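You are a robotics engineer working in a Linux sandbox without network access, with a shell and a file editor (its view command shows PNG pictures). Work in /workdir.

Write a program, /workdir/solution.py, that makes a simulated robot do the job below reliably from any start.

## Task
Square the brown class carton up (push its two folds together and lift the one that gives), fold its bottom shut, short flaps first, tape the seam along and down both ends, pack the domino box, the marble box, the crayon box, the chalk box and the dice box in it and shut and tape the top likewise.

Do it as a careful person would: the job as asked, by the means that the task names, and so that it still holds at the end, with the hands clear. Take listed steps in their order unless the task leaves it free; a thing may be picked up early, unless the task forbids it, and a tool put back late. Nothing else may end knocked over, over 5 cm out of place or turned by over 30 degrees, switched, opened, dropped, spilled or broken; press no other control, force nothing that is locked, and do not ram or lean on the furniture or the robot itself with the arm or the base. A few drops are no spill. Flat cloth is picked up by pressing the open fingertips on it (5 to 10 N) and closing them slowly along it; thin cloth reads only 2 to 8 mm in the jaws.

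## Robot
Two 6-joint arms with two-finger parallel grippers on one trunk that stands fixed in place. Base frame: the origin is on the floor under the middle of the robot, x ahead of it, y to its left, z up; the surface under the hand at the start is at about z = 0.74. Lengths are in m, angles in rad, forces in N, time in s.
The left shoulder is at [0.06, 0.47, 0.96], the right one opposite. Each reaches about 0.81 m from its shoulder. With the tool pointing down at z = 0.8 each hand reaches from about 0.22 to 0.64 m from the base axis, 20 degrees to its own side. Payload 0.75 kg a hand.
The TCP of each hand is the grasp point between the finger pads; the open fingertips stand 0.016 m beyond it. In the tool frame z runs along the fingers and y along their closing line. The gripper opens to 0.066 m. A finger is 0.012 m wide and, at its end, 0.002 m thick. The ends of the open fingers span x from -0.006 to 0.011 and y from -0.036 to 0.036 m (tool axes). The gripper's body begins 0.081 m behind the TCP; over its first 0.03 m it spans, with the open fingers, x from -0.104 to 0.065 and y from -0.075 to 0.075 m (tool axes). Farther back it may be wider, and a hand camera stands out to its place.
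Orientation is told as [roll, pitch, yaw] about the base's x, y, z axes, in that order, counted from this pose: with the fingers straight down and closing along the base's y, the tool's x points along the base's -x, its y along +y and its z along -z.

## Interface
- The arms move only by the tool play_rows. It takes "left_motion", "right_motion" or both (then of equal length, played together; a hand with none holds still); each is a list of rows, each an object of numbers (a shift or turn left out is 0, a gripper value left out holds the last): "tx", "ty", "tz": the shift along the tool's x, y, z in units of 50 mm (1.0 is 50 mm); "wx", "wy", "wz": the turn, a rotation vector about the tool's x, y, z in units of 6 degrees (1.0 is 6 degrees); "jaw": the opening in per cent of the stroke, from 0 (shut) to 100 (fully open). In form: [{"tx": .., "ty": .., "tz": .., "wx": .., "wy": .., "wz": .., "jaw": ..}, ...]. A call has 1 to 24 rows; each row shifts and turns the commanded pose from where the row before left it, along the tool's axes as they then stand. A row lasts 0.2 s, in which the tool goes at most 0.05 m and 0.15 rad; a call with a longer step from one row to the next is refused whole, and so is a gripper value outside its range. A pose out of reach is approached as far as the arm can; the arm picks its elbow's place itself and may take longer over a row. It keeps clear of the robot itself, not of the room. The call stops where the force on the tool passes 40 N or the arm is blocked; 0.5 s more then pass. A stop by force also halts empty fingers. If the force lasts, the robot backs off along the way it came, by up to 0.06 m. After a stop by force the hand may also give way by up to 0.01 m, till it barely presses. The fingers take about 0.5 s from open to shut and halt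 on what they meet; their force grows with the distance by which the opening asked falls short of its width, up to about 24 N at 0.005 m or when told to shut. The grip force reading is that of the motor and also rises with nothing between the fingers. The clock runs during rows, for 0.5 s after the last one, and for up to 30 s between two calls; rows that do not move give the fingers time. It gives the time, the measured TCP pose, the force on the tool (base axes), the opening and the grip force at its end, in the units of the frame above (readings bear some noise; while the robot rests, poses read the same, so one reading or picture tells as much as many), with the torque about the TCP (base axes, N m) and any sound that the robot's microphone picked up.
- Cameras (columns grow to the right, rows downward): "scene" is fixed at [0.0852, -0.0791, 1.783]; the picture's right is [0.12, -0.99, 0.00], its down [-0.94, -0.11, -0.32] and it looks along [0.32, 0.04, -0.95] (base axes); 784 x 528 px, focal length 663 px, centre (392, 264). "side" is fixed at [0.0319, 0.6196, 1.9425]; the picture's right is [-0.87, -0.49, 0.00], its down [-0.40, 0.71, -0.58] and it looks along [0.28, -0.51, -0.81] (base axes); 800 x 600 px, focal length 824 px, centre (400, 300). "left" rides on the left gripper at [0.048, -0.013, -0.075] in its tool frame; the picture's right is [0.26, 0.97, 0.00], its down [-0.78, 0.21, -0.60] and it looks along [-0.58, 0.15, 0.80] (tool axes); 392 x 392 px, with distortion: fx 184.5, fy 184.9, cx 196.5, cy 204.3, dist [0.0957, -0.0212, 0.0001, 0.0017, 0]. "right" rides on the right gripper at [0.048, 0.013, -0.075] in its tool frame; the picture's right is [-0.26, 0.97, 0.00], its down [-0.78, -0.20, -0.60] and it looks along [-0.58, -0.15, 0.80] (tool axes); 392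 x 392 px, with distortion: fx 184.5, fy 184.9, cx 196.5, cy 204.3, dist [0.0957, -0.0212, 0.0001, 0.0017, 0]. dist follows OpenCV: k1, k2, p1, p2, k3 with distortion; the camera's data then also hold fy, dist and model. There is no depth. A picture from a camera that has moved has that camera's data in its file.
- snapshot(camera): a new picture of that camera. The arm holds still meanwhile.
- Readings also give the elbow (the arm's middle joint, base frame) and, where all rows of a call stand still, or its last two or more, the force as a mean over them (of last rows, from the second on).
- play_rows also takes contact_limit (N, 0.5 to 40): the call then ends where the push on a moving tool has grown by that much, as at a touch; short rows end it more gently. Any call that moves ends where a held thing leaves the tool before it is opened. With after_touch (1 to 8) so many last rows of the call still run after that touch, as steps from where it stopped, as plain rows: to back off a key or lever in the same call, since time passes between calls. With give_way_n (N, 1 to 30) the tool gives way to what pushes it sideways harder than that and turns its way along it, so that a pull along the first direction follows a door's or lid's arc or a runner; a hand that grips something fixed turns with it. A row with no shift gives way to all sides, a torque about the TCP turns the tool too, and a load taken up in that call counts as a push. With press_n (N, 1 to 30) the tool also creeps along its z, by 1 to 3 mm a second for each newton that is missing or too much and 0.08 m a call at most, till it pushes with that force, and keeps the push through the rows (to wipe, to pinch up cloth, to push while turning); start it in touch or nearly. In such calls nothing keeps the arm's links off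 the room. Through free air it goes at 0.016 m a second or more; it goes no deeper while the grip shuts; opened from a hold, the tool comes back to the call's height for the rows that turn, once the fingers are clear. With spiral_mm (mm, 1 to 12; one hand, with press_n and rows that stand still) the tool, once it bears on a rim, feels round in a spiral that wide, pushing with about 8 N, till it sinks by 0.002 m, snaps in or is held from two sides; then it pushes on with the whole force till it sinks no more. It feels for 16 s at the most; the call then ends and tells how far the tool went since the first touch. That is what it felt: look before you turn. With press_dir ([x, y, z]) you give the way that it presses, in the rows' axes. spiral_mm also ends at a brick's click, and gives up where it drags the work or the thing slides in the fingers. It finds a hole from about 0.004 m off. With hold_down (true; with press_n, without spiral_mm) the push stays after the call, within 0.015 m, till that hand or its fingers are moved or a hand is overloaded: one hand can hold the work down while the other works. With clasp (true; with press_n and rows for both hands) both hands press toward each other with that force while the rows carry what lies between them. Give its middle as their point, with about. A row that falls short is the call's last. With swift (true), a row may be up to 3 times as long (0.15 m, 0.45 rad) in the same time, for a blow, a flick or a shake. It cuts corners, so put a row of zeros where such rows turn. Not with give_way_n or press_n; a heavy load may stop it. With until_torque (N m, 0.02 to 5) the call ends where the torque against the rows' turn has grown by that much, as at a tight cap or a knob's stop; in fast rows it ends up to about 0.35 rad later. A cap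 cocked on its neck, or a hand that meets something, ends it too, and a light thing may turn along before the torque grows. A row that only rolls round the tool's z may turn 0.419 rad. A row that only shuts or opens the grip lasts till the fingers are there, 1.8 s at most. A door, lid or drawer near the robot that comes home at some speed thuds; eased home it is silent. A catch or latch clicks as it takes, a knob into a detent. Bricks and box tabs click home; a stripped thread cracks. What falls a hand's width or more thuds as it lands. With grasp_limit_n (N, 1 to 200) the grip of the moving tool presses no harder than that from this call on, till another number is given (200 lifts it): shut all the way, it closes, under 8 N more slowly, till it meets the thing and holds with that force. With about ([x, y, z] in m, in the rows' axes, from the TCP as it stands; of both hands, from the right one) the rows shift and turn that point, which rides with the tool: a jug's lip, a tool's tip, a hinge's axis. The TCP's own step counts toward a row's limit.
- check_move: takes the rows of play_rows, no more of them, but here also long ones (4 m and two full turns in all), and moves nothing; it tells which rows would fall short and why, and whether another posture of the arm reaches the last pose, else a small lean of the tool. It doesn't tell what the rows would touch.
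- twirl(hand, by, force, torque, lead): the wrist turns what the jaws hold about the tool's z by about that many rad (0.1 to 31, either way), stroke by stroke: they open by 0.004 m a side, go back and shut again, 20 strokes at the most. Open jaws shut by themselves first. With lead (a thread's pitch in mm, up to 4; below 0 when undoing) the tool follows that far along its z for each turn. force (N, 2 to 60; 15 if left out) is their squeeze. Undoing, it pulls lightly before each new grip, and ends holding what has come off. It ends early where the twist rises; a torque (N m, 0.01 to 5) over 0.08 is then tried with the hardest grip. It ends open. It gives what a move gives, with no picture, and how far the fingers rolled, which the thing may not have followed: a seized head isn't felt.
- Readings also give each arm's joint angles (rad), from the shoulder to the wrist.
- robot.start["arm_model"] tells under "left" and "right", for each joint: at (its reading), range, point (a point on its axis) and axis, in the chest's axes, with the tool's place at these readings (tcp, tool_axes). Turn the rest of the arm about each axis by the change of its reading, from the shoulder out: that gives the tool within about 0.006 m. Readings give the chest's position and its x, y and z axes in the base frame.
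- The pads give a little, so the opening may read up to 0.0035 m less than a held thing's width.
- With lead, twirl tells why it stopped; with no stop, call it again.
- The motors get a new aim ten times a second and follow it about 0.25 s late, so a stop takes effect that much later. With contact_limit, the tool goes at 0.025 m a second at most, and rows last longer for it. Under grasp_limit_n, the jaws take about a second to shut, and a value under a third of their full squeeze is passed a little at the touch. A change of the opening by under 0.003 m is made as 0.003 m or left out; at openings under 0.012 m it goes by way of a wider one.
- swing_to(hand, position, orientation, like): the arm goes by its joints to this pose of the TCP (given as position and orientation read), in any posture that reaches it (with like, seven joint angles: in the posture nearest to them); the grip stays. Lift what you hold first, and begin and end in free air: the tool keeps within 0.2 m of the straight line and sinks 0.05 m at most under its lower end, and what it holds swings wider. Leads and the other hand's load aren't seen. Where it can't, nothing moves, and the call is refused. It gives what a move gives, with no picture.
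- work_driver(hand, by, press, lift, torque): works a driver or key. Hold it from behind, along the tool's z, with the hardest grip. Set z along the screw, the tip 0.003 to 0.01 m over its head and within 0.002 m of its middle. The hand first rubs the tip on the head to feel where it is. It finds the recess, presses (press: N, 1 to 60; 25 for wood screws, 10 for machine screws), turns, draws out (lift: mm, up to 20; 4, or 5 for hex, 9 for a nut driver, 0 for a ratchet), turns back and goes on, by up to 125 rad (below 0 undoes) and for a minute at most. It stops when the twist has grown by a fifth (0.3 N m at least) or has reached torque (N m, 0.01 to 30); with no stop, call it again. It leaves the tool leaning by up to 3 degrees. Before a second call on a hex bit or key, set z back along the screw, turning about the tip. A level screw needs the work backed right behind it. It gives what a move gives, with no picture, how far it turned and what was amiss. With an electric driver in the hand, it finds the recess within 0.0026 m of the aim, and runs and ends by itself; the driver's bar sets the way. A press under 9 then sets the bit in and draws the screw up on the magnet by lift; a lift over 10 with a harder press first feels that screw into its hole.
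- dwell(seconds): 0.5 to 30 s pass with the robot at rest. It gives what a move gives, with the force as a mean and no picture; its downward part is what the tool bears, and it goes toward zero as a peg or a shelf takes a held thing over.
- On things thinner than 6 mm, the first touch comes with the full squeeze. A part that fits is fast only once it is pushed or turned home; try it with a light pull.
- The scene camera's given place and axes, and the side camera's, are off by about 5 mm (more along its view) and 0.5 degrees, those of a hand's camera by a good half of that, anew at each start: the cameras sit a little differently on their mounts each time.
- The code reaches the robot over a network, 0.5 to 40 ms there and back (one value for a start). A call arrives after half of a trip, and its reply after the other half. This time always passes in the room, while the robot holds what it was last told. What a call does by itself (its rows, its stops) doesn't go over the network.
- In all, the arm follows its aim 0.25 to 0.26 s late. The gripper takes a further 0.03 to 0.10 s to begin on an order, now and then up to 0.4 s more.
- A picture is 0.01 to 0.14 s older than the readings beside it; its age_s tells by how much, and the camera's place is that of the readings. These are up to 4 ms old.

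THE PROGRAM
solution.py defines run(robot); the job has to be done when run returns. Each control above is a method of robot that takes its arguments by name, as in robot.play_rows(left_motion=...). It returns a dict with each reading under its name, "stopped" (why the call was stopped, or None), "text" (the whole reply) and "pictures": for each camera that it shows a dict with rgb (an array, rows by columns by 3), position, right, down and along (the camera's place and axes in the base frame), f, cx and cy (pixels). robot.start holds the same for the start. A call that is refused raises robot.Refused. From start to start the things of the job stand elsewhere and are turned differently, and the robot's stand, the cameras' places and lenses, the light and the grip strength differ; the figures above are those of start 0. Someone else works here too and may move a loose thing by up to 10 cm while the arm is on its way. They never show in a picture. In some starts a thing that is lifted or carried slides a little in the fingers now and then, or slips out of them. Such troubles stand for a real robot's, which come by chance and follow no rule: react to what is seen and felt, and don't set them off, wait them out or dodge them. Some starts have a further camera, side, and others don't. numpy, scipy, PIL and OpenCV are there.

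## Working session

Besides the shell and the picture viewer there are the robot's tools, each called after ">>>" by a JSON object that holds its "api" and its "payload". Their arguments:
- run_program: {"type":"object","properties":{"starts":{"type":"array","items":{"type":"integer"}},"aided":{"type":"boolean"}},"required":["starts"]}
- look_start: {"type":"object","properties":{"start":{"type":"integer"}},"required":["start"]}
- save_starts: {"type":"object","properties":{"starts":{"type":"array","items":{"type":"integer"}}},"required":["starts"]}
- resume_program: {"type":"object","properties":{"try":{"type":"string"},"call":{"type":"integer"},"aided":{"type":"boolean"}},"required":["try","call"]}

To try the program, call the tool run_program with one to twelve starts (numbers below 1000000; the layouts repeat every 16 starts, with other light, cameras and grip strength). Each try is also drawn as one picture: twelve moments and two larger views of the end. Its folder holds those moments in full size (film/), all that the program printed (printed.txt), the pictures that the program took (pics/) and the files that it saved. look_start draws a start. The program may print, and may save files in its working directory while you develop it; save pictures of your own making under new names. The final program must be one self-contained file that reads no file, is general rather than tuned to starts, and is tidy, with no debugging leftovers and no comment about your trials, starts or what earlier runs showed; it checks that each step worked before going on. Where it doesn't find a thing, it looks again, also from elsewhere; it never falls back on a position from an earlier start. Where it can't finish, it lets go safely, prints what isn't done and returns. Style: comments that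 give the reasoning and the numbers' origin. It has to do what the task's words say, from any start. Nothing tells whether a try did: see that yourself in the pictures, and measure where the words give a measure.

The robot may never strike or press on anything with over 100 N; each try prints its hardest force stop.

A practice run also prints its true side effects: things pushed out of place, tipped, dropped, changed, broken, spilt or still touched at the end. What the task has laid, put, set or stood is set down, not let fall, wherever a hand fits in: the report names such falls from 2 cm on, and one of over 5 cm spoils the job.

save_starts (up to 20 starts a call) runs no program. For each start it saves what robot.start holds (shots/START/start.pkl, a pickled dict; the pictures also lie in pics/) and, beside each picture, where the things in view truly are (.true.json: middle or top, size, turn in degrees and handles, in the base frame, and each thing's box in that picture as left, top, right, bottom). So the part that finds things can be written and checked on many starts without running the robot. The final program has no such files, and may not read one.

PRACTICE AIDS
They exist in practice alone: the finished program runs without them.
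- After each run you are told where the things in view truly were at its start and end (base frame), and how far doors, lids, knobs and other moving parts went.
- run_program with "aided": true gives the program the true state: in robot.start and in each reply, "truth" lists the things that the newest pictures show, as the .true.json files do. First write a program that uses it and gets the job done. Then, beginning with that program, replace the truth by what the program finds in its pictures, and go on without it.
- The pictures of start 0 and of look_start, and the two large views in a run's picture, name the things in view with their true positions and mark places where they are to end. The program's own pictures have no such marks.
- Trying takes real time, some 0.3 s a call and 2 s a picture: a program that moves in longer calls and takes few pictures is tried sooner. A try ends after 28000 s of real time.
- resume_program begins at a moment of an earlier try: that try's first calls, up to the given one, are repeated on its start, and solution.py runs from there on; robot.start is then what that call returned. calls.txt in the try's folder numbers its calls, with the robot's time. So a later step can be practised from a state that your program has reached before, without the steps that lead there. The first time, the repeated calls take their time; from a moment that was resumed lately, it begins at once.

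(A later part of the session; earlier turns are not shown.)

```bash
cd /workdir; sed -n 420,999p src/40_job.py | head -300
```

```text
        self.carton = carton.folded(90, *ENDS).folded(35, 'far')
        self.withdraw('left', by=0.07)
        # The wrist turns right round for the next hold, so the hand changes places high over the flaps.
        arms.go('left', self.raised('left', arms.aim['left'], 0.11))
        arms.travel({'left': self.raised('left', self.clear_of('left', anchor_pose(carton, 15), 0.08), 0.07)})

    def fold_far_flap(self):
        """A long flap jams on short flaps that have sprung up, so the right hand holds those down until it is over them."""
        self.keep_at_bench(0.018)
        arms, carton = self.arms, self.carton
        over = carton.flaps['far'] > 45
        if not over:
            self.arrive({'right': span_pose(carton, 0.05)}, {'right': 100}, back=0.03)
            arms.go('right', span_pose(carton, -0.011), step=0.012)
            arms.settle('right', rounds=2)
        if carton.flaps['far'] <= 20:
            self.crease_far_flap()

        def pusher(angle):
            return {'left': anchor_pose(carton, angle)}

        self.arrive(pusher(15), {'left': 0}, back=0.02)
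        arms.track(pusher, range(22, 72, 6), pieces=3)
        if np.linalg.norm(arms.missing('left')) > 0.024:
            raise Snag('the far flap jams')
        if not over:
            arms.yield_up('right')
            arms.shift('right', 0.12 * Z, step=0.02)
        arms.track(pusher, (80, 90), pieces=2, free=Z)
        arms.press('left', 13)
        arms.settle('left', rounds=2, free=Z)
        self.park('right')
        self.see_held('far')

    def see_held(self, *sides):
        """See where the carton has got to, now that the left hand holds these flaps down. Let go, they would rise to 50."""
        before = self.carton
        self.carton = self.eyes.carton(before.folded(90, *sides)).folded(50, *sides)
        moved = np.linalg.norm(self.carton.corners() - before.corners(), axis=1).max()
        if moved > 0.05 or self.arms.missing('left')[2] > 0.015:
            raise Snag('the carton has slid from under the left hand')

    def fold_near_flap(self):
        """The left hand holds the carton down meanwhile, and then takes over both flaps."""
        arms, carton = self.arms, self.carton

        def pusher(angle):
            return {'right': side_pusher_pose(carton, angle)}

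        first = min(carton.flaps['near'], 20) - 15
        self.arrive(pusher(first), {'right': 100})
        arms.track(pusher, np.linspace(first, 68, 10)[1:], pieces=4)
        if carton.flaps['near'] <= 20 and arms.force('right')[2] < 3.5:      # an uncreased flap pushes back with 5 N or more
            raise Snag('the near flap is not under the finger')
        self.carton = carton.folded(45, 'near')
        arms.track(pusher, (78, 88), pieces=2, free=Z)
        arms.press('right', 7)
        self.unload('left')
        self.straddle()
        self.withdraw('right', by=0.1)
        self.park('right')
        self.see_held(*SIDES)

    def shut(self):
        """Fold whatever is not down yet, the short flaps first. The left hand stays on the long flaps."""
        if min(self.carton.flaps[side] for side in SIDES) > 20 and self.seam_taped().sum() > 2:
            self.keep_at_bench(0.012)
            self.straddle()
            return
        if self.carton.flaps['far'] <= 20 and min(self.carton.flaps[end] for end in ENDS) < 45:
            self.true_up()
            self.fold_short_flaps()
        self.fold_far_flap()
        self.fold_near_flap()

    def straddle(self):
        pose = straddle_pose(self.carton)
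        self.arrive({'left': shifted(pose, 0.015 * Z)}, {'left': 100}, back=0.02)
        self.arms.go('left', pose, step=0.006)
        self.arms.press('left', 13)
        self.arms.settle('left', rounds=2, free=Z)

    # -------------------------------------------------------- taping
    @staticmethod
    def way_to(gun):
        """Poses from high above the gun down to its handle. If the gun points straight away from the shoulder, the
        wrist would be stretched out and rolled to its stop: the hand then comes in on a curve and grips a little askew."""
        def path(option):
            skew, side = option
            keys = [shifted(holding(replace(gun, yaw=gun.yaw + side * (skew + swing)).pose()), height * Z)
                    for swing, height in ((35, 0.26), (25, 0.11), (0, 0.04), (0, 0))]
            return [between(a, b, part) for a, b in zip(keys, keys[1:-1]) for part in np.arange(4) / 4] + keys[-2:]

        return path(roomiest(itertools.product((0, 4, 8, 12), (-1, 1)), lambda option, floor: reach('right', path(option)),
                             'take the gun', enough=0.015))

    def grip_gun(self, newtons, side=1):
        self.arms.grip({'right': 0}, newtons)
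        if not 0.017 < self.arms.width('right') < (0.028 if side else 0.033):
            raise Snag('the handle of the gun is not in the fingers')

    def take_gun(self):
        arms = self.arms
        arms.travel({'right': self.way_to(self.gun)[0]}, {'right': 90})
        self.find_gun([self.eyes.view('right')])
        path = self.way_to(self.gun)
        arms.travel({'right': path[0]})
        arms.follow({'right': path[1:-2]})
        arms.correct('right')
        arms.go('right', path[-2])
        arms.settle('right')
        gun, seen = self.gun, self.find_gun([self.eyes.view('right')])
        if np.linalg.norm(seen.handle - gun.handle) > 0.02:
            raise Snag('the gun has been moved')
        path, self.gun = self.way_to(self.gun), None
        arms.go('right', path[-1], step=0.015)
        arms.settle('right', rounds=1)
        self.grip_gun(FULL_GRIP)
        self.load = 'right', self.put_gun_back
        arms.follow({'right': path[-2::-1]}, step=0.025)

    def find_gun(self, views=()):
        """If it is far from where it was last seen and has not been touched since, someone has given it a new place."""
        last, home = self.gun, self.gun_home
        gun = self.gun = views and self.eyes.gun_in(views, last) or self.eyes.gun()
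        if not home:
            self.gun_home = gun
        elif last and not gun.near(last, 0.025, 15):
            self.gun_home = Gun(home.handle + gun.handle - last.handle, home.yaw + gun.yaw - last.yaw)
        self.things.update(gun.blocks())
        return gun

    def room_behind(self, gun, floor=None):
        """Between the deck and the hand that takes the gun; the robot guards its body by the joints' readings."""
        pose = holding(gun.pose())
        joints = inverse('right', pose)
        poses = [pose] if joints is None else [pose, forward('right', joints - self.arms.offsets['right'])]
        return min(BOUNDS['deck'].distance(hand_points(each, STROKE)) for each in poses)

    def gun_rest(self):
        """Where the gun is kept meanwhile: in its own place, or as far ahead of that as the hand needs."""
        home = self.gun_home
        places = (replace(home, handle=home.handle + ahead * way(home.yaw)) for ahead in np.arange(0, 0.14, 0.005))
        return roomiest(places, self.room_behind, 'keep the gun', enough=0.018)

    def plan_lay_gun(self, gun, goal):
        """The room for the hand, its way up from the gun and its way up from where it leaves it. A gun on edge is tipped
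        over, best to the left, where its frame is. One that lies nearly right is dragged. Any other is hung up, turned,
        and laid down near the deck, from where there is room to let its head trail: a pushed head jams and swerves."""
        slopes, pitches = (0, 2), (0, 15, -15, 30, -30)
        if not gun.near(goal, 0.3, 45):
            slopes, goal = range(0, 91, 10), replace(goal, handle=goal.handle - way(goal.yaw) * (goal.handle[0] - 0.3) / cos(goal.yaw))

        def arc(place, camera, sweep):
            paths = ([tail_pose(place, camera, pitch, slope, sweep) for slope in slopes] for pitch in pitches)
            return roomiest(paths, room, 'lay the gun down', 0.015, -np.inf)

        def room(path, floor=None):
            hull = hand_points(path[0], STROKE)
            return min(reach('right', [backed(path[0], 0.05)] + path), self.clearance(hull, ['beyond', 'gun', 'reel']),
                       self.carton.block().distance(hull), BOUNDS['deck'].distance(hull) - 0.018)       # the robot's own guard

        ways = ((arc(gun, camera, 0.6), arc(goal, camera, 1.1)) for camera in (1, -1))
        if not gun.side:
            tips = (tipping(gun, camera, pitch, roll) for roll in (-50, 50) for pitch in pitches for camera in (1, -1))
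            ways = ((poses[-1:], poses) for poses in tips)
        return roomiest(((min(map(room, both)), *both) for both in ways), lambda plan, floor: plan[0], 'lay the gun down', 0.015, -np.inf)

    def plan_drag_gun(self, gun, goal):
        """From and to where the fingertips go on the reel, to get the gun to where its tail can be lifted."""
        top = level(gun.blocks()['reel'].top) + Z * (TABLE + (GUN_THICK if gun.side else 2 * REEL_RADIUS) + 0.016)
        inward = unit(level(SHOULDER['right'] - top))
        start = roomiest((tip_at(top, frame(lean(inward, pitch), inward)) for pitch in (5, 20, 35, 50)),
                         lambda pose, floor: reach('right', [backed(pose, 0.05), shifted(pose, -0.03 * Z)]), 'reach the gun')
        body = np.vstack([part.footprint() for part in gun.blocks().values()])

        def room(shift, floor):
            def rooms():
                yield min(BOUNDS['deck'].distance(body + shift), self.carton.block().distance(body + shift))
                yield reach('right', [shifted(start, shift)])
                for part in 1, 0.6:        # it lags behind the fingers
                    yield self.plan_lay_gun(replace(gun, handle=gun.handle + part * shift), goal)[0]
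            return least_of(rooms(), floor)

        shifts = (far * way(bearing(inward) + off) for far in (0.08, 0.14, 0.2, 0.28) for off in (0, 30, -30, 60, -60, 100, -100, 140, -140, 180))
        return start, shifted(start, roomiest(shifts, room, 'drag the gun', 0.015, -0.03))

    def lay_gun(self, goal):
        arms = self.arms
        for back in 0.12, 0.05:
            room, up, down = self.plan_lay_gun(self.gun, goal)
            if room < 0.003:
                ends, self.gun = self.plan_drag_gun(self.gun, goal), None
                return self.drag(*ends, 50)
            arms.travel({'right': self.clear_of('right', up[0], back)}, {'right': 100})
            arms.settle('right', rounds=2)
            self.gun = self.eyes.gun_in([self.eyes.view('right')], self.gun) or self.gun
        (_, up, down), side, self.gun = self.plan_lay_gun(self.gun, goal), self.gun.side, None
        hung = len(up) > 2
        arms.go('right', up[0], step=0.015)
        arms.settle('right', rounds=2)
        self.grip_gun(15 if hung else FULL_GRIP, side)       # enough for its weight, and little enough to let it swing

        def lay():
            arms.travel({'right': shifted(down[-1], 0.03 * Z * hung)}, step=0.015)
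            arms.wait(3)
            arms.track(lambda index: {'right': down[int(index)]}, range(len(down))[::-1], pieces=2, limit=0.02)
            arms.let_go({'right': 100})
            self.load = None
            self.withdraw('right')

        self.load = 'right', lay
        arms.follow({'right': up[1:] + [shifted(up[-1], 0.03 * Z * hung)]}, step=0.015)
        lay()
        self.park('right')

    def bring_gun(self, goal, good_enough):
        for _ in range(7):
            if good_enough(self.find_gun()):
                return
            self.note('lay gun', self.gun, goal())
            self.lay_gun(goal())
        raise Snag('the gun does not lie right')

    def ready_gun(self):
        """A gun that has fallen, or lies too near the deck, is first laid where it can be taken."""
        self.bring_gun(self.gun_rest, lambda gun: gun.near(self.gun_rest(), 0.08, 30) and self.room_behind(gun) > 0.008)

    def return_gun(self):
        self.bring_gun(lambda: self.gun_home, lambda gun: gun.near(self.gun_home, 0.03, 20))

    def put_gun_back(self):
        arms, path = self.arms, self.way_to(self.gun_rest())
        arms.travel({'right': path[0]}, step=0.035)
        arms.follow({'right': path[1:-3]})
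        arms.correct('right')
        arms.follow({'right': path[-3:-1]})
        arms.settle('right', rounds=3)
        arms.go('right', shifted(path[-1], 0.002 * Z), step=0.01)
        arms.let_go({'right': 90})
        self.load = None
        arms.follow({'right': path[-2::-1]})

    def tape_half(self):
        """From the middle along the seam and down the right end, while the left hand holds the carton and its flaps."""
        self.ready_gun()
        self.shut()
        if gun_room(self.carton, END, 0) < 0.02:
            raise Snag('the end of the carton has got out of the gun\'s reach')
        self.take_gun()
        taper = Taper(self.arms, self.carton)
        taper.draw(-0.02)
        self.carton = self.carton.folded(90, *SIDES)
        self.note('seam', taper.side, taper.level)
        taper.end(*self.stroke)
        taper.fly((0.16, 0.05, 90), (0.1, 0.1, 66))
        self.put_gun_back()
        self.unload('left')
        self.withdraw('left', by=0.08)
        self.park()
        self.find_gun()
        self.carton = self.eyes.carton(self.carton)
        if not self.seam_taped()[6:].all():
            raise Snag('the tape has a gap')
        poses = (end_viewing_pose(self.carton, skew) for skew in (0, -15, -30, -45))
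        self.arms.travel({'right': roomiest(poses, lambda pose, floor: reach('right', [pose]), 'look at the end')})
        taped = self.eyes.view('right').taped(self.carton, END, (-0.011, -0.03, -0.048))
        self.park('right')
        if not taped.all():
            self.stroke = np.clip(self.stroke + (0.005, -0.005) * ~taped[::2], -0.05, 0.007)
            raise Snag('the tape does not reach down the end')

    def seam_taped(self):
        """Whether each twelfth of the seam, from left to right, has tape on it."""
        return self.eyes.view().taped(self.carton, TOP, (np.arange(12) - 5.5) * LENGTH / 12)

    def turn_round(self):
        """The gun would twist in the fingers if it pushed on the left end, so the carton is turned half round instead."""
        goal = self.bench(self.carton.rim)
        self.slide(replace(goal, yaw=goal.yaw + 180, flaps=self.carton.flaps), lambda carton: self.room_to_shut(half_turned(carton)) > 0.012)
        self.carton = half_turned(self.carton)

    # -------------------------------------------------------- carrying between the hands
    def plan_clasps(self, path, edge, options):
        """The best holds for the left hand on this edge and the right hand on the opposite one, and the room they leave."""
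        def room(clasp):
            ends = [backed(clasp.pose(box, -ROOM), 0.03) for box in (path[0], path[-1])]
            return self.hand_room(clasp.hand, [ends[0]] + [clasp.pose(box, 0) for box in path] + [ends[1]])

        clasps = [roomiest((Clasp(hand, edge * (sign, sign, 1), *option) for option in options), lambda clasp, floor: room(clasp),
                           'clasp the carton', least=-np.inf) for hand, sign in zip(HANDS, (1, -1))]
        return min(map(room, clasps)), clasps

    def carry(self, path, clasps, give, outcome):
        """Clasp the carton so that each soft arm gives way by `give` (about 2 mm a newton), and take it through these poses."""
        arms = self.arms

        def poses(box, squeeze):
            return {clasp.hand: clasp.pose(box, squeeze) for clasp in clasps}
```

```bash
cd /workdir; sed -n 720,999p src/40_job.py
```

```text
        def move(box, squeeze, step):
            arms.follow({hand: [pose] for hand, pose in poses(box, squeeze).items()}, step=step)
            for clasp in clasps:
                arms.correct(clasp.hand, free=box[1] @ clasp.out, gain=0.6, limit=0.035)
            lack = give + np.mean([arms.missing(clasp.hand) @ box[1] @ clasp.out for clasp in clasps])
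            self.note('   carry', squeeze, lack, *[arms.force(hand) @ box[1] @ clasps[0].out for hand in HANDS], *[arms.missing(hand) for hand in HANDS])
            return lack

        self.arrive(poses(path[0], -ROOM), dict.fromkeys(HANDS, 100), 0.03, 0.005)
        squeeze = -0.008
        while (lack := move(path[0], squeeze, 0.008)) > 0.002:
            squeeze += min(lack, 0.01)
            if squeeze > give + 0.025:
                raise Snag('the carton is not felt between the hands')
        for count, box in enumerate(path[1:]):
            if count == len(path) // 2:
                self.carton = outcome       # should the rest fail, the search for it sets out from the nearer end
            squeeze = min(squeeze + 0.5 * move(box, squeeze, 0.016), give + 0.025)
        move(path[-1], squeeze - give, 0.008)
        arms.follow({hand: [pose] for hand, pose in poses(path[-1], -ROOM).items()}, step=0.008)
        self.withdraw(*HANDS)
        self.park()
        self.carton = self.eyes.carton(outcome)

    def slide(self, goal, good_enough):
        """Slide the shut carton to the goal, in as few strokes as the left arm's reach allows."""
        holds = list(itertools.product((62, 70, 78), (-1, 1), (20, 0)))

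        def strokes():
            rest, slack = goal.yaw - self.carton.yaw, 0.005 - min(0, self.clearance(self.carton.footprint()))
            for count in range(1 + int(abs(rest) / 115), 6):
                for aside, bulge in (0, 0), (0, -0.02), (-0.02, -0.02), (0.02, 0), (-0.03, -0.04):
                    stage = replace(goal, yaw=self.carton.yaw + rest / count, middle=goal.middle + aside * Y * (count > 1))
                    cartons = [self.carton.toward(stage, part) for part in np.linspace(0, 1, 7)]
                    for carton in cartons[1:-1]:
                        carton.middle = carton.middle + bulge * Y
                    free = self.clearance(np.vstack([carton.footprint() for carton in cartons[1:]])) + slack
                    if free > 0:
                        path = [carton.pose() for carton in cartons]
                        room, clasps = self.plan_clasps(path, cartons[3].edge_toward(way(115), 0.012), holds)
                        yield min(room, free), path, clasps, stage

        for _ in range(6):
            if abs(goal.yaw - self.carton.yaw) < 25 and good_enough(self.carton):
                return
            room, path, clasps, stage = roomiest(strokes(), lambda stroke, floor: stroke[0], 'turn the carton', enough=0.01, least=-0.005)
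            self.note('stroke', room, *clasps, stage)
            self.carry(path, clasps, 0.007, stage)
        raise Snag('the carton does not turn')

    def turn_over(self):
        """The carton is lifted clear of everything, rolled over about the diagonal between the hands and set down."""
        def plan(start):
            edge = start.edge_toward(Y, -0.02)      # near the open side, which is to be the top
            diagonal = start.yaw + bearing(edge)
            aloft = Carton(np.array([0.39, -0.08, 0]), start.yaw + near_angle(95 - diagonal, 0), TABLE + 0.3).pose()
            down = replace(start, yaw=2 * diagonal - start.yaw, rim=RIM_ON_BOTTOM, flaps=dict.fromkeys(start.flaps, 0.0))
            landed = down.pose()[0], start.pose()[1] @ turn(level(edge), 180)
            rolls = [(aloft[0], aloft[1] @ turn(level(edge), -roll)) for roll in range(0, 181, 20)]
            raised = shifted(start.pose(), 0.04 * Z)
            path = [start.pose(), shifted(start.pose(), 0.015 * Z), raised, between(raised, rolls[0], 0.5), *rolls]
            path += [between(rolls[-1], shifted(landed, 0.1 * Z), 0.5)] + [shifted(landed, height * Z) for height in (0.07, 0.02, 0.003)]
            return *self.plan_clasps(path, edge, [(35, 1)]), path, replace(down, yaw=near_angle(down.yaw, -45, 180))

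        if self.carton.rim == RIM_ON_BOTTOM:
            return      # the last try has set it down after all
        places = replace(self.carton, middle=np.array([0.385, -0.165, 0]), yaw=near_angle(-120, self.carton.yaw, 180)).nearby(0.02, 5)
        goal = roomiest(places, lambda carton, floor: min(plan(carton)[0], self.clearance(carton.footprint())), 'turn the carton over', 0.02)
        self.slide(goal, lambda carton: plan(carton)[0] > 0.008)
        room, clasps, path, down = plan(self.carton)
        self.note('over', room)
        self.carry(path, clasps, 0.013, down)

    # -------------------------------------------------------- packing
    def floor(self, place):
        """The height of what a box at this place stands on."""
        if self.carton.holds(place):
            return FLOOR
        return TABLE + BOARD[2] * (self.things['board'].distance([level(place) + TABLE * Z]) <= 0)

    def box_in(self, views, name, near=None):
        def where(place):       # the gun is as blue as the chalk box
            return 0.15 < place[0] < 0.85 and abs(place[1]) < 0.8 and min(self.things[part].distance([place]) for part in ('gun', 'reel')) > 0.01

        return self.eyes.box_in(views, name, self.floor, where, near)

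    def room_to_grip(self, hand, name, box, grip, floor=-1):
        """The fingers pass between the boxes by a near look, and need less room there than elsewhere."""
        def rooms():
            pose = box_grip(box, *grip)
            yield reach(hand, [backed(pose, 0.06), pose, shifted(pose, 0.05 * Z)]) + 0.005
            hull = np.vstack([hand_points(each, STROKE) for each in (pose, backed(pose, 0.06))])
            yield min(self.clearance(hull, ['beyond', 'board', name]) + 0.014, self.carton.block().distance(hull) + 0.005)
        return least_of(rooms(), floor)

    def stowing_grip(self, name, box):
        """The right hand's better hold for stowing the box from this place, and the room it has."""
        return max((self.room_to_grip('right', name, box, grip), grip) for grip in ((1, PACKING_PITCH, -1), (-1, PACKING_PITCH, -1)))

    def plan_hand_over(self, name):
        """The left hand's hold on a box, and a place on the table where it can leave the box for the right hand."""
        box, size = self.things[name], BOXES[name]
        grips = ((toward, pitch, camera, tilt) for tilt in (0, 8, -8, 15, -15) for pitch in (25, 15, 35, 45) for camera in (-1, 1) for toward in (1, -1))
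        grip = roomiest(grips, lambda grip, floor: self.room_to_grip('left', name, box, grip, floor), f'take the {name} box', enough=0.021)

        def room(spot, floor):
            def rooms():
                yield min(self.clearance(spot.footprint(), [name]), self.carton.block().distance(spot.footprint())) + 0.005
                yield self.room_to_grip('left', name, spot, (1, *grip[1:3]), floor)
                yield self.stowing_grip(name, spot)[0]
            return least_of(rooms(), floor)

        grid = itertools.product(np.arange(0.25, 0.56, 0.015), np.arange(-0.08, 0.16, 0.015), range(0, 211, 15))
        spots = (Block(np.array([x, y, TABLE + size[2]]), yaw, *size)
                 for x, y, yaw in sorted(grid, key=lambda g: np.hypot(g[0] - 0.32, g[1] - 0.04) + abs(g[2] - 105) / 1500))
        spot = roomiest(spots, room, f'hand the {name} box over', enough=0.021)
        self.note('hand over', name, grip, self.room_to_grip('left', name, box, grip), spot.top, spot.yaw, room(spot, -1))
        return grip, spot

    def find_box(self, name):
        near = self.things[name].top
        self.things[name] = self.eyes.search(f'the {name} box', lambda views: self.box_in(views, name), HANDS[int(near[1] < 0)],
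                                             near, self.carton.rim + FLAP + 0.04)

    def take(self, hand, name, grip):
        """Pick a box up; the fingers have 5 mm to spare on either side, so the hand looks from near by first.
        Returns False if the box turns out to be elsewhere."""
        arms, box = self.arms, self.things[name]
        pose = self.clear_of(hand, box_grip(box, *grip), 0.07)
        above = self.raised(hand, pose, 0.18 if hand == 'right' else 0.08)
        arms.travel({hand: above}, {hand: 100})
        arms.go(hand, pose)
        arms.settle(hand, rounds=2)
        seen = self.box_in([self.eyes.view(hand)], name, box)
        if seen is None or np.linalg.norm(seen.top - box.top) > 0.025 or abs(near_angle(seen.yaw - box.yaw, 0, 180)) > 15:
            arms.go(hand, above)
            self.park(hand)
            if seen is None:
                self.find_box(name)
            else:
                self.things[name] = seen
            return False
        box = self.things[name] = replace(seen, yaw=near_angle(seen.yaw, box.yaw, 180))
        pose = box_grip(box, *grip)
        arms.go(hand, backed(pose, 0.032), step=0.02)
        arms.settle(hand, tolerance=0.002)
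        arms.go(hand, pose, step=0.012)
        for _ in range(2):
            if arms.force(hand)[2] > 6 and arms.missing(hand)[2] < -0.008:      # the arm has strayed, and a finger is on the box
                arms.correct(hand, free=Z)
                arms.follow({hand: [backed(pose, 0.032), pose]}, step=0.012)
        arms.settle(hand, rounds=1, tolerance=0.002)
        self.note('at box', arms.missing(hand), arms.force(hand))
        if arms.missing(hand)[2] < -0.009:
            raise Snag(f'a finger has come down on the {name} box')
        arms.grip({hand: 0})
        if not -0.006 < arms.width(hand) - box.width < 0.009:      # the pads give, and a tilted hand reads more
            raise Snag(f'the {name} box is not in the fingers')
        self.load = hand, lambda: self.set_down(hand, box_grip(box, *grip[:3]))
        arms.go(hand, self.raised(hand, pose, ALOFT), step=0.02)
        return True

    def set_down(self, hand, pose):
        arms = self.arms
        arms.travel({hand: self.raised(hand, pose, ALOFT + 0.06 * (hand == 'right'))}, step=0.03)
        arms.go(hand, shifted(pose, 0.02 * Z), step=0.025)
        arms.settle(hand, rounds=2)
        arms.go(hand, shifted(pose, -0.003 * Z), step=0.008)
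        arms.let_go({hand: 100})
        self.load = None
        arms.go(hand, self.clear_of(hand, arms.aim[hand], 0.05), step=0.02)
        arms.go(hand, self.raised(hand, arms.aim[hand], 0.16 if hand == 'right' else 0.08))

    def stow(self, name):
        arms, path = self.arms, stowing(self.carton, name)
        arms.go('right', self.raised('right', arms.aim['right'], path[0][0][2] - arms.aim['right'][0][2] + 0.01), step=0.025)
        arms.travel({'right': path[0]}, step=0.03)
        arms.settle('right', rounds=2)
        for pose in path[1:]:
            arms.go('right', pose, step=0.012)
            self.note('stow', arms.missing('right'), arms.force('right'))
            # Friction keeps a sinking arm about 12 mm above its aim, until the bias has made up for that.
            if arms.missing('right')[2] < -0.022:
                raise Snag(f'the {name} box has met something on its way in')
            arms.correct('right', free=Z if arms.force('right')[2] > 4 else None)
        arms.let_go({'right': 100 * min(1, (BOXES[name][1] + 0.011) / STROKE)})
        self.load = None
        arms.follow({'right': [backed(path[-1], 0.03), shifted(path[2], 0.01 * Z), path[1], path[0]]}, step=0.015)

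    def get_box(self, name):
        """Get a box into the right hand, by way of the table if only the left hand reaches it."""
        needed = 0.018
        for _ in range(6):
            room, grip = self.stowing_grip(name, self.things[name])
            if room > needed:
                if self.take('right', name, grip):
                    return
                needed = 0.018
                continue
            grip, spot = self.plan_hand_over(name)
            if self.take('left', name, grip):
                self.things[name], needed = spot, 0
                self.set_down('left', box_grip(spot, 1, *grip[1:3]))
                self.park('left')
        raise Snag(f'the {name} box is never where it was seen')

    def pack(self, name):
        self.true_up()
        self.keep_at_bench(0.008)
        for other in [each for each in BOXES if each in self.things and each != name]:
            self.things[other] = self.box_in([self.eyes.view()], other) or self.things[other]
        self.find_box(name)
        if self.carton.holds(self.things[name].top):
            del self.things[name]
            return
        self.get_box(name)
        self.stow(name)
        self.arms.grip({'right': 100})
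        seen = self.box_in([self.eyes.view('right')], name, slot(self.carton, name))
        self.note('packed', seen and (seen.top - slot(self.carton, name).top) @ turn(Z, self.carton.yaw))
        if seen is None or not self.carton.holds(seen.top):
            raise Snag(f'the {name} box is not to be seen in the carton')
        del self.things[name]
        self.park()
        self.carton = self.eyes.carton(self.carton)

    # -------------------------------------------------------- the whole of it
    def come_away(self):
        """Put back what is carried, let go and park. Each move is tried, whatever became of the one before."""
        arms = self.arms
        moves = []
        if self.load and arms.width(self.load[0]) > 0.012:
            carrier, put_back = self.load
            moves += [lambda: arms.go(carrier, self.raised(carrier, arms.pose(carrier), max(0.06, 1.03 - arms.pose(carrier)[0][2])), step=0.02), put_back]
        for hand in reversed(HANDS):       # the right hand pushes, the left one holds
            arms.yield_up(hand)
            if np.linalg.norm(arms.pose(hand)[0] - PARKED[hand][0]) > 0.05:
                opening = arms.width(hand) + (0.045 if 0.0012 < arms.width(hand) < 0.012 else 0.012)       # a flap needs more than a box
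                moves += [lambda hand=hand, opening=opening: arms.let_go({hand: 100 * min(1, opening / STROKE)}),
                          lambda hand=hand: arms.go(hand, self.raised(hand, self.clear_of(hand, arms.pose(hand), 0.03), 0.03), step=0.015),
                          lambda hand=hand: arms.go(hand, self.raised(hand, arms.pose(hand), max(0.06, 1.05 - arms.pose(hand)[0][2])))]
        for move in moves + [self.park]:
            try:
                move()
            except Snag as snag:
                print(f'While coming away: {snag}.')
        self.load = None

    def persist(self, what, step):
        """Every step sets out from what is seen, so that it can be tried again. Returns whether it has been done."""
        for attempt in range(6):
            try:
                if attempt and self.carton:
                    self.carton = self.eyes.carton(self.carton)
                step()
                return True
            except (Snag, ValueError, cv2.error) as snag:       # a picture that shows too little makes a fit fail
                print(f'Trying to {what}: {snag}.')
                self.note('SNAG', what, snag, trail(snag))
                self.check('snag')
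                self.come_away()
        return False

    def steps(self):
        def sealing(side):
            return [(f'shut the {side} and tape one half of it', self.tape_half), ('turn the carton round', self.turn_round),
                    (f'tape the other half of the {side}', self.tape_half)]

        return [('look round', self.survey), ('square the carton up', self.square), ('stand the carton up', self.stand_up),
                ('pull the carton square', self.true_up), *sealing('bottom'), ('turn the carton over', self.turn_over),
                *((f'pack the {name} box', partial(self.pack, name)) for name in BOXES), *sealing('top'),
                ('put the tape gun back', self.return_gun)]


def run(robot):
    job = Job(robot)
    steps = job.steps()
    while steps and job.persist(*steps[0]):
        del steps[0]
    print('Not done: ' + '; '.join(what for what, _ in steps) + '.' if steps else 'The carton is packed and taped.')
```

```bash
cd /workdir; cat src/32_eyes.py
```

```text
# ---------------------------------------------------------------- seeing
# Hue, its tolerance, and the least and most saturation, once a camera's cast is taken out by the table's colour.
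COLOURS = {'table': (147, 45, 0.1, 0.42), 'card': (35, 18, 0.25, 0.75), 'domino': (138, 22, 0.42, 1), 'marble': (48, 9, 0.62, 1),
           'crayon': (0, 14, 0.5, 1), 'chalk': (218, 14, 0.38, 1), 'dice': (266, 18, 0.33, 1), 'tape': (30, 14, 0.5, 1)}
TABLE_RGB = np.float32([0.81, 1, 0.895])


def moved(pose, change):
    """A pose after a shift and a turn (a rotation vector), both in its own axes."""
    return pose[0] + pose[1] @ change[:3], pose[1] @ Rotation.from_rotvec(change[3:]).as_matrix()


def compose(pose, local):
    return pose[0] + pose[1] @ local[0], pose[1] @ local[1]


def climb(score, start, steps, halvings=5):
    """Step each value either way for as long as that pays, then halve the steps."""
    best, most = np.array(start, float), score(start)
    for scale in 0.5 ** np.arange(halvings):
        before = -np.inf
        while most > before:
            before, origin = most, best
            for move in [*np.diag(steps) * scale, *np.diag(steps) * -scale, None]:
                tried = best + (best - origin if move is None else move)      # at last, on along a ridge
                if (found := score(tried)) > most:
                    best, most = tried, found
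    return best, most


class View:
    """A picture without its lens's distortion, and the pose of its camera (right, down, along).
    A shape is a list of convex solids, each given by its corners."""

    def __init__(self, picture, pose, gains=None):
        self.pose, self.size = pose, picture['rgb'].shape[1::-1]
        self.lens = np.array([[picture['f'], 0, picture['cx'] - 0.5], [0, picture.get('fy', picture['f']), picture['cy'] - 0.5], [0, 0, 1]])
        rgb = cv2.undistort(np.float32(picture['rgb']) / 255, self.lens, np.float64(picture.get('dist', [0] * 5)))
        self.gains = self.balance(rgb) if gains is None else gains
        self.rgb = cv2.GaussianBlur(rgb, (0, 0), 0.7) * self.gains
        self.hue, self.saturation, self.value = cv2.split(cv2.cvtColor(self.rgb, cv2.COLOR_RGB2HSV))

    def balance(self, rgb):
        """The gains for red, green and blue that give the table its usual colour."""
        window, mask, _ = self.stencil([cuboid(np.array([0.42, -0.15, TABLE]), 0, (0.4, 0.9, 0))])
        seen = rgb[window][mask > 0]
        table = np.median(seen[(seen[:, 1] > 1.06 * seen[:, 0]) & (seen[:, 1] > 0.9 * seen[:, 2]) & (seen[:, 1] > 0.2)], axis=0)
        return TABLE_RGB * table[1] / table

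    def colour(self, *names):
        found = np.zeros(self.hue.shape, bool)
        for hue, within, least, most in map(COLOURS.get, names):
            found |= (np.abs(near_angle(self.hue - hue, 0)) < within) & (self.saturation > least) & (self.saturation <= most)
        return np.float32(found & (self.value > 0.08))

    def white(self):
        return np.float32((self.saturation < 0.2) & (self.value > 0.5)) * (1 - self.colour('table'))

    def pixels(self, points, pose=None):
        position, axes = pose or self.pose
        seen = (points - position) @ axes @ self.lens.T
        return seen[..., :2] / np.maximum(seen[..., 2:], 0.01)

    def point(self, pixel, z):
        ray = self.pose[1] @ np.linalg.solve(self.lens, (*pixel, 1))
        return self.pose[0] + ray * (z - self.pose[0][2]) / ray[2]

    def stencil(self, shape):
        """The shape's outline, filled in: the part of the picture that holds it, its mask there, and its whole area."""
        solids = [np.clip(self.pixels(solid), -300, 1100) for solid in shape]
        low, high = np.int32(np.vstack(solids).min(axis=0)) - 1, np.int32(np.vstack(solids).max(axis=0)) + 2
        mask = np.zeros((high - low)[::-1], np.uint8)
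        for solid in solids:
            cv2.fillConvexPoly(mask, cv2.convexHull(np.int32(16 * (solid - low))), 1, shift=4)
        (left, top), (right, bottom) = np.clip([low, high], 0, self.size)
        return np.s_[top:bottom, left:right], mask[top - low[1]:, left - low[0]:][:bottom - top, :right - left], cv2.countNonZero(mask)

    def mask(self, shape):
        whole, (window, mask, _) = np.zeros(self.hue.shape, np.float32), self.stencil(shape)
        whole[window] = mask
        return whole

    def cover(self, evidence, shape):
        """The sum of the evidence within the shape's outline, and the area of that."""
        window, mask, area = self.stencil(shape)
        return float((evidence[window] * mask).sum()), area

    @cached_property
    def edges(self):
        """Where the brightness changes, from 0 to 1."""
        shade = np.log(self.value + 0.05)
        return cv2.GaussianBlur(np.hypot(*np.gradient(shade)).clip(0, 0.1) / 0.1, (0, 0), 1.2)

    def trace(self, line):
        """How many pixels of edge there are along a line."""
        pixels = np.float32(np.linspace(*self.pixels(line), 30))[None]
        return cv2.remap(self.edges, pixels, None, cv2.INTER_LINEAR).mean() * np.linalg.norm(pixels[0, 0] - pixels[0, -1])

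    def misfit(self, evidence, shape):
        """What speaks against the shape within its outline and for it just outside, as a share of its area."""
        inside = self.mask(shape)
        around = cv2.dilate(inside, np.ones((31, 31))) - inside
        return ((evidence < 0) * inside + (evidence > 0) * around).sum() / max(inside.sum(), 1)

    def taped(self, carton, face, places):
        """Whether tape shows at these places along a face's seam. Its saturation is 0.25 above that of the card beside it."""
        def saturation(sides):
            points = np.array([[carton.at(*face.place(along, side, -ROLLER_RADIUS)) for side in sides] for along in places])
            return np.median(cv2.remap(self.saturation, np.float32(self.pixels(points)), None, cv2.INTER_LINEAR), axis=1)
        note('taped', saturation(np.linspace(-0.012, 0.012, 7)), saturation((-0.05, -0.04, 0.04, 0.05)))
        return saturation(np.linspace(-0.012, 0.012, 7)) > np.median(saturation((-0.05, -0.04, 0.04, 0.05))) + 0.1

    def blobs(self, colour, z):
        """Where the larger patches of a colour are, if they are at this height."""
        _, _, stats, middles = cv2.connectedComponentsWithStats(np.uint8(cv2.dilate(self.colour(colour), np.ones((3, 3)))))
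        return [self.point(middle, z) for middle, area in zip(middles[1:], stats[1:, cv2.CC_STAT_AREA]) if area > 60]

    def rim(self, shape):
        """Pixels at which card borders on the table, of those patches of card that lie mostly in the shape."""
        count, labels = cv2.connectedComponents(cv2.morphologyEx(np.uint8(self.colour('card')), cv2.MORPH_OPEN, np.ones((3, 3))))
        inside = np.bincount(labels.ravel(), self.mask(shape).ravel()) / np.bincount(labels.ravel())
        card = np.uint8((inside > 0.4)[labels] & (labels > 0))
        table = cv2.dilate(cv2.erode(self.colour('table'), np.ones((3, 3))), np.ones((9, 9)))
        return np.argwhere((card - cv2.erode(card, np.ones((3, 3)))) * table)[:, ::-1]

    def beyond(self, pixels, shape, pose):
        """How far these pixels lie outside the shape's outline, seen from this pose."""
        distances = []
        for solid in shape:
            corners = self.pixels(solid, pose)
            corners = corners[cv2.convexHull(np.float32(corners), returnPoints=False)[:, 0]]
            sides = np.roll(corners, -1, axis=0) - corners
            normals = sides[:, ::-1] * (1, -1) / np.linalg.norm(sides, axis=1)[:, None]
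            distances.append(((pixels[:, None] - corners) * normals).sum(axis=2).max(axis=1))
        return np.min(distances, axis=0)


def match(sights, shape, starts, steps, bonus=lambda values: 0):
    """The values for which shape(values) covers most evidence in some (view, evidence), and the share of the
    outline that the best of those views speaks for."""
    def score(values):
        solids = shape(values)
        return sum(view.cover(evidence, solids)[0] for view, evidence in sights) + bonus(values)

    ends = [climb(score, start, steps, 2) for start in sorted(starts, key=score, reverse=True)[:3]]
    if not ends:
        return None, 0.0
    best, _ = climb(score, max(ends, key=lambda end: end[1])[0], np.divide(steps, 2), 4)
    return best, max(np.divide(*view.cover(evidence >= 1, shape(best))) for view, evidence in sights)


FINGER_CORNERS = np.array([(0.0095, -FINGER, TIP), (0.0095, FINGER, TIP)])      # the ones that a hand's camera sees best


def finger_corners(views, mount):
    """The pixels of the open fingertips' corners. In the mean of several views the card is behind them, and redder."""
    red, found = np.mean([view.rgb[..., 0] for view in views], axis=0), []
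    for corner in FINGER_CORNERS:
        pixel, along_end, along_finger = views[0].pixels(corner - [(0, 0, 0), (0.01, 0, 0), (-0.002, -0.1 * corner[1], 0.01)], mount)
        left, top = np.int32(pixel) - 24
        window = np.uint8(255 * red[top:top + 48, left:left + 48])
        dark = np.argwhere(cv2.threshold(window, 0, 1, cv2.THRESH_BINARY_INV | cv2.THRESH_OTSU)[1])[:, ::-1] + (left, top)
        out = unit(unit(pixel - along_end) + unit(pixel - along_finger))
        found.append(dark[np.argsort(dark @ out)[-3:]].mean(axis=0) + 1.5 * out)      # blur rounds the corner off
    return np.array(found)


def calibrate(blank, scene, shots, mounts):
    """Fit the outline of the flat carton in the scene and in each hand's (view, joints). Returns the carton, the scene
    camera's pose, and for each hand the offsets of its joints and the pose of its camera in the tool."""
    tips = {hand: finger_corners([view for view, _ in shots[hand]], mounts[hand]) for hand in HANDS}
    # What each value is likely to be off by: the carton, the cameras as the task tells it, and the arm's and wrist's joints.
    camera = np.array([0.005, 0.005, 0.01] + [np.radians(0.5)] * 3)
    spread = np.concatenate([(0.05, 0.05, 10), camera] + [np.radians((1.5, 1, 1, 3, 2, 3)), 0.6 * camera] * 2)

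    def unpack(values):
        shift, lens, *arms = np.split(values * spread, np.arange(3, 33, 6))
        flat = Blank(blank.middle + level(shift), blank.yaw + shift[2])
        return flat, moved(scene.pose, lens), dict(zip(HANDS, arms[::2])), {hand: moved(mounts[hand], arm) for hand, arm in zip(HANDS, arms[1::2])}

    def cameras(values):
        flat, fixed, offsets, riding = unpack(values)
        return flat.shape(), riding, [(scene, fixed)] + [(view, compose(forward(hand, joints + offsets[hand]), riding[hand]))
                                                          for hand in HANDS for view, joints in shots[hand]]

    def misses(values):
        shape, riding, posed = cameras(values)
        # Split in nine, the values' own part stays small enough not to be taken for outliers.
        return np.concatenate([values / 3] * 9 + [view.beyond(rim, shape, pose) / 1.5 for (view, pose), rim in zip(posed, rims)] + [
            (shots[hand][0][0].pixels(FINGER_CORNERS, riding[hand]) - tips[hand]).ravel() for hand in HANDS])

    values = np.zeros(len(spread))
    for loss in 'soft_l1', 'cauchy':
        shape, _, posed = cameras(values)
        for view, pose in posed:
            view.pose = pose if view is not scene else view.pose
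        rims = [rim[::max(1, len(rim) // 40)] for rim in (view.rim(shape) for view, _ in posed)]
        fit = least_squares(misses, values, loss=loss, ftol=1e-4, max_nfev=40)
        values = fit.x
    return *unpack(values), 1.5 * np.median(np.abs(fit.fun[9 * len(values):]))


def viewpoints(hand, target, count, above=0.88):
    """Postures from which the hand's camera sees the target over its fingertips, as unlike each other as can be."""
    sight, eye = frame(np.array([-0.43, -0.15 * MIRROR[hand], 0.8]), X), np.array([0.048, 0.013 * MIRROR[hand], -0.075])
    postures = []
    for tilt, side, roll in itertools.product((10, 25, 40), range(0, 360, 45), range(0, 360, 45)):
        axes = frame(lean(way(side), tilt), way(roll)) @ sight.T
        pose = target - 0.34 * lean(way(side), tilt) - axes @ eye, axes
        hull = hand_points(pose, STROKE)
        if reach(hand, [pose]) > 0.015 and hull[:, 2].min() > above and hull[:, 0].max() < 0.58 and pose[0][0] > 0.25:
            postures.append(inverse(hand, pose))
    inward = level(SHOULDER[hand] - target) + 0.3 * X
    if len(postures) < 3 * count and np.linalg.norm(inward) > 0.1:      # the lens is wide, and sees it off the middle too
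        return viewpoints(hand, target + 0.04 * unit(inward), count, above)
    chosen = sorted(postures, key=lambda q: np.abs(q - inverse(hand, PARKED[hand])).max())[:1]
    while len(chosen) < min(count, len(postures)):
        # The nearer a joint is to the shoulder, the more it moves the hand.
        chosen.append(max(postures, key=lambda q: np.linalg.norm((q - chosen) * (2, 2, 2, 1, 1.5, 0.6), axis=1).min()))
    return chosen


SEARCH = np.arange(-0.12, 0.121, 0.04)       # someone may have moved a thing by 10 cm


class Eyes:
    """Finds the things of the job by laying their outlines over the pictures. What is grey, as the arms are, counts
    neither for nor against a thing, so that it may be partly hidden."""

    def __init__(self, arms, things):
        self.arms, self.things = arms, things
        self.fixed, self.mounts, self.gains = None, {}, {}       # the scene camera's pose, the hand cameras', and their balance
        self.latest = None, None

    def view(self, camera='scene'):
        if camera == 'scene' and self.latest[0] is self.arms.reply:
            return self.latest[1]       # nothing has been done since
        picture = self.arms.call('snapshot', camera=camera)['pictures'][camera]
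        pose = np.array(picture['position']), frame(np.array(picture['along']), np.array(picture['right']))
        if camera in HANDS:
            position, axes = self.arms.read_pose(camera)
            mount = self.mounts.setdefault(camera, ((pose[0] - position) @ axes, axes.T @ pose[1]))
            pose = compose(self.arms.pose(camera), mount)
        view = View(picture, self.fixed if self.fixed and camera == 'scene' else pose, self.gains.get(camera))
        self.gains[camera], self.latest = view.gains, (self.arms.reply if camera == 'scene' else None, view)
        return view

    def tour(self, hand, postures):
        """Views from these postures, the nearest first, with the joints as they were."""
        postures, shots = list(postures), []
        while postures:
            postures.sort(key=lambda q: np.abs(q - self.arms.joints(hand)).max())
            self.arms.travel({hand: forward(hand, postures.pop(0))}, {hand: 100})
            shots.append((self.view(hand), self.arms.joints(hand)))
        self.arms.travel({hand: PARKED[hand]})
        return shots

    def search(self, what, find, hand, near, above=0.88):
        """find(views) gives a thing or None. The scene camera is asked first, and then the hand looks from two sides."""
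        views = [self.view()]
        found = find(views)
        if found is None and hand:
            found = find(views + [view for view, _ in self.tour(hand, viewpoints(hand, near, 3, above))])
        if found is None:
            raise Snag(f'{what} is not to be seen')
        return found

    def calibrate(self):
        """The joints' readings are off by up to 7 degrees, which puts the tape gun's roller 3 cm from where it is read.
        The offsets do not change, and eight views of the flat carton from each hand give them to about 0.3 degrees."""
        for _ in range(3):
            blank = self.blank()
            shots = {hand: self.tour(hand, viewpoints(hand, blank.at(WIDTH / 2), 8)) for hand in HANDS}
            if np.linalg.norm(self.blank().footprint() - blank.footprint(), axis=1).max() > 0.008:
                continue        # it has been moved meanwhile
            blank, fixed, offsets, mounts, miss = calibrate(blank, self.view(), shots, self.mounts)
            note('calibrated', blank, miss, *[np.degrees(offsets[hand]) for hand in HANDS], *[mounts[hand][0] * 1000 for hand in HANDS])
            if miss < 1:
                self.fixed, self.mounts, self.latest = fixed, mounts, (None, None)
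                for hand in HANDS:
                    self.arms.offsets[hand] += offsets[hand]
                return
        raise Snag('the cameras and the arms do not agree')

    def blank(self):
        def find(views):
            starts = itertools.product(np.arange(0.28, 0.58, 0.05), np.arange(-0.4, 0.05, 0.05), range(-130, -49, 16))
            values, share = match([(view, view.colour('card') - view.colour('table')) for view in views],
                                  lambda v: Blank(level(v), v[2]).shape(), starts, (0.02, 0.02, 6))
            note('blank', values, share)
            return Blank(level(values), values[2]) if share > 0.8 else None

        return self.search('the flat carton', find, 'right', np.array([0.42, -0.25, TABLE]))

    def card(self, view):
        """The evidence for the carton. The board and the reel are brown too, and count for nothing, as do the boxes."""
        brown = [solid for name in ('board', 'reel') if name in self.things for solid in self.things[name].shape()]
        card, boxes = view.colour('card'), cv2.dilate(cv2.erode(view.colour(*BOXES), np.ones((2, 2))), np.ones((21, 21)))
        other = 0.5 * (1 - card) * (1 - boxes) * (view.value > 0.42)
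        return card * (1 - view.mask(brown) if brown else 1) - np.maximum(view.colour('table'), other)

    def fits(self, views, thing, share):
        misfit = min(view.misfit(self.card(view), thing.shape()) for view in views)
        note('fit', thing, share, misfit)
        return thing if share > 0.45 and misfit < 0.1 else None

    def tube_in(self, views, guess):
        def tube(values):
            return Blank(level(values), values[2], max(values[3], 1))

        starts = [(*guess.middle[:2] + (x, y), guess.yaw + yaw, corner) for x in SEARCH for y in SEARCH for yaw in (-20, 0, 20) for corner in (5, 45)]
        values, share = match([(view, self.card(view)) for view in views], lambda v: tube(v).shape(), starts, (0.015, 0.015, 6, 8))
        return self.fits(views, tube(values), share)

    def tube(self, guess):
        return self.search('the opened carton', lambda views: self.tube_in(views, guess), 'right', guess.at(0.05), 0.96)

    def carton_in(self, views, guess):
        """First the walls are placed, then each flap is tried at all angles. Its free edge shows even in front of card."""
        def carton(values):
            return Carton(level(values), values[2], guess.rim, values[3], dict(zip(guess.flaps, values[4:])))

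        def bonus(values):
            """In pixels; a flap that is 20 degrees from where it is expected costs about two rows of them."""
            tried = carton(values)
            return sum(4 * view.trace(tried.edge(wall, FLAP)) for view in views for wall in tried.flaps) - 12 * np.abs(values[4:] - flaps).sum()

        sights, flaps = [(view, self.card(view)) for view in views], np.array(list(guess.flaps.values()), float)
        starts = [(*guess.middle[:2] + (x, y), guess.yaw + yaw, guess.corner) for x in SEARCH for y in SEARCH for yaw in range(-75, 76, 25)]
        values, _ = match(sights, lambda v: carton([*v, *flaps]).shape(), starts, (0.015, 0.015, 6, 8))
        values, picks, folded = np.append(values, flaps), np.eye(8)[4:], guess.flaps['far'] > 20
        # Folded flaps lie within the outline, where they are hard to see. They are known by touch instead.
        for _ in range(0 if folded else 2):
            starts = [values + pick * (angle - values @ pick) for pick in picks for angle in range(-40, 111, 10)]
            values, share = match(sights, lambda v: carton(v).shape(), [values] + starts, (0.004, 0.004, 2, 3, 6, 6, 6, 6), bonus)
        if folded or guess.rim == RIM_ON_BOTTOM:
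            # Long flaps that are down, above or below, keep the corners square, and with less left open the fit is closer.
            rest = [90, *values[4:]]
            place, share = match(sights, lambda v: carton([*v, *rest]).shape(), [values[:3]], (0.004, 0.004, 2))
            values = [*place, *rest]
        return self.fits(views, carton(values), share)

    def carton(self, guess):
        hand = 'right' if all(self.arms.aim[each] is PARKED[each] for each in HANDS) else None
        return self.search('the carton', lambda views: self.carton_in(views, guess), hand, guess.at(0), guess.rim + FLAP + 0.04)

    @staticmethod
    def gun_in(views, near=None):
        """Its handle and hub are blue as the chalk box is, but it is on the right."""
        height = TABLE + GUN_THICK / 2

        def gun(values):
            return Gun(level(values) + Z * height, values[2], side)

        spots = [spot for view in views for spot in view.blobs('chalk', height) if 0.15 < spot[0] < 0.85 and -0.95 < spot[1] < -0.28]
        starts = [(*(spot - back * way(yaw))[:2], yaw) for spot in spots for yaw in range(-180, 180, 15) for back in (0, 0.13)]
        sights = [(view, view.colour('chalk') - view.colour('table', 'card')) for view in views]
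        starts += [(*near.handle[:2], near.yaw)] if near else []
        for side, colour in (1, 'chalk'), (-1, 'chalk'), (0, 'tape'):
            reels = [(view, view.colour(colour) - view.colour('table')) for view in views]
            values, share = match(sights, lambda v: gun(v).shape()[:1], starts, (0.01, 0.01, 6),
                                  lambda v: sum(view.cover(evidence, gun(v).shape()[1:])[0] for view, evidence in reels))
            note('gun', side, values, share, share and max(np.divide(*view.cover(evidence > 0, gun(values).shape()[1:])) for view, evidence in reels))
            # The frame hides half of the handle unless the gun lies on it.
            if share > (0.6 if side == 1 else 0.42) and max(np.divide(*view.cover(evidence > 0, gun(values).shape()[1:])) for view, evidence in reels) > 0.3:
                return gun(values)
        return None

    def gun(self):
        return self.search('the tape gun', self.gun_in, 'right', np.array([0.42, -0.54, TABLE]))

    @staticmethod
    def box_in(views, name, floor, where, near=None):
        """The box whose foot is at the height floor(place), at a place that where(place) allows. Its label is white."""
        size = BOXES[name]

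        def box(values):
            return Block(level(values) + Z * (floor(level(values)) + size[2]), values[2], *size)

        spots = [spot for view in views for spot in view.blobs(name, near.top[2] if near else TABLE + size[2]) if where(spot)]
        starts = [(*spot[:2], yaw) for spot in spots for yaw in range(0, 180, 20)] + ([(*near.top[:2], near.yaw)] if near else [])
        sights = [(view, view.colour(name) + 0.4 * view.white() - 0.6 * view.colour('card', 'table')) for view in views]
        values, share = match(sights, lambda v: box(v).shape(), starts, (0.008, 0.008, 8))
        note('box', name, values, share)
        return box(values) if share > 0.1 else None

    @staticmethod
    def board_in(views, boxes, blank):
        """The board is brown as the carton is, and the boxes stand on it."""
        def board(values):
            return Block(level(values) + Z * (TABLE + BOARD[2]), values[2], *BOARD)

        sights = [(view, (view.colour('card') + view.mask([box.shape()[0] for box in boxes])).clip(0, 1) * (1 - view.mask(blank.shape()))
                   - view.colour('table')) for view in views]
        middle = np.mean([box.top for box in boxes], axis=0)
        values, share = match(sights, lambda v: board(v).shape(), [(*middle[:2], yaw) for yaw in range(0, 180, 15)], (0.015, 0.015, 6))
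        note('board', values, share)
        return board(values) if share > 0.6 else None

    def goods(self, blank):
        def find(views):
            found = {name: self.box_in(views, name, lambda place: TABLE + BOARD[2], lambda place: 0.2 < place[0] < 0.8 and -0.2 < place[1] < 0.7)
                     for name in BOXES}
            found['board'] = all(found.values()) and self.board_in(views, list(found.values()), blank)
            return found if all(found.values()) else None

        return self.search('one of the boxes', find, 'left', np.array([0.48, 0.2, TABLE]))
```

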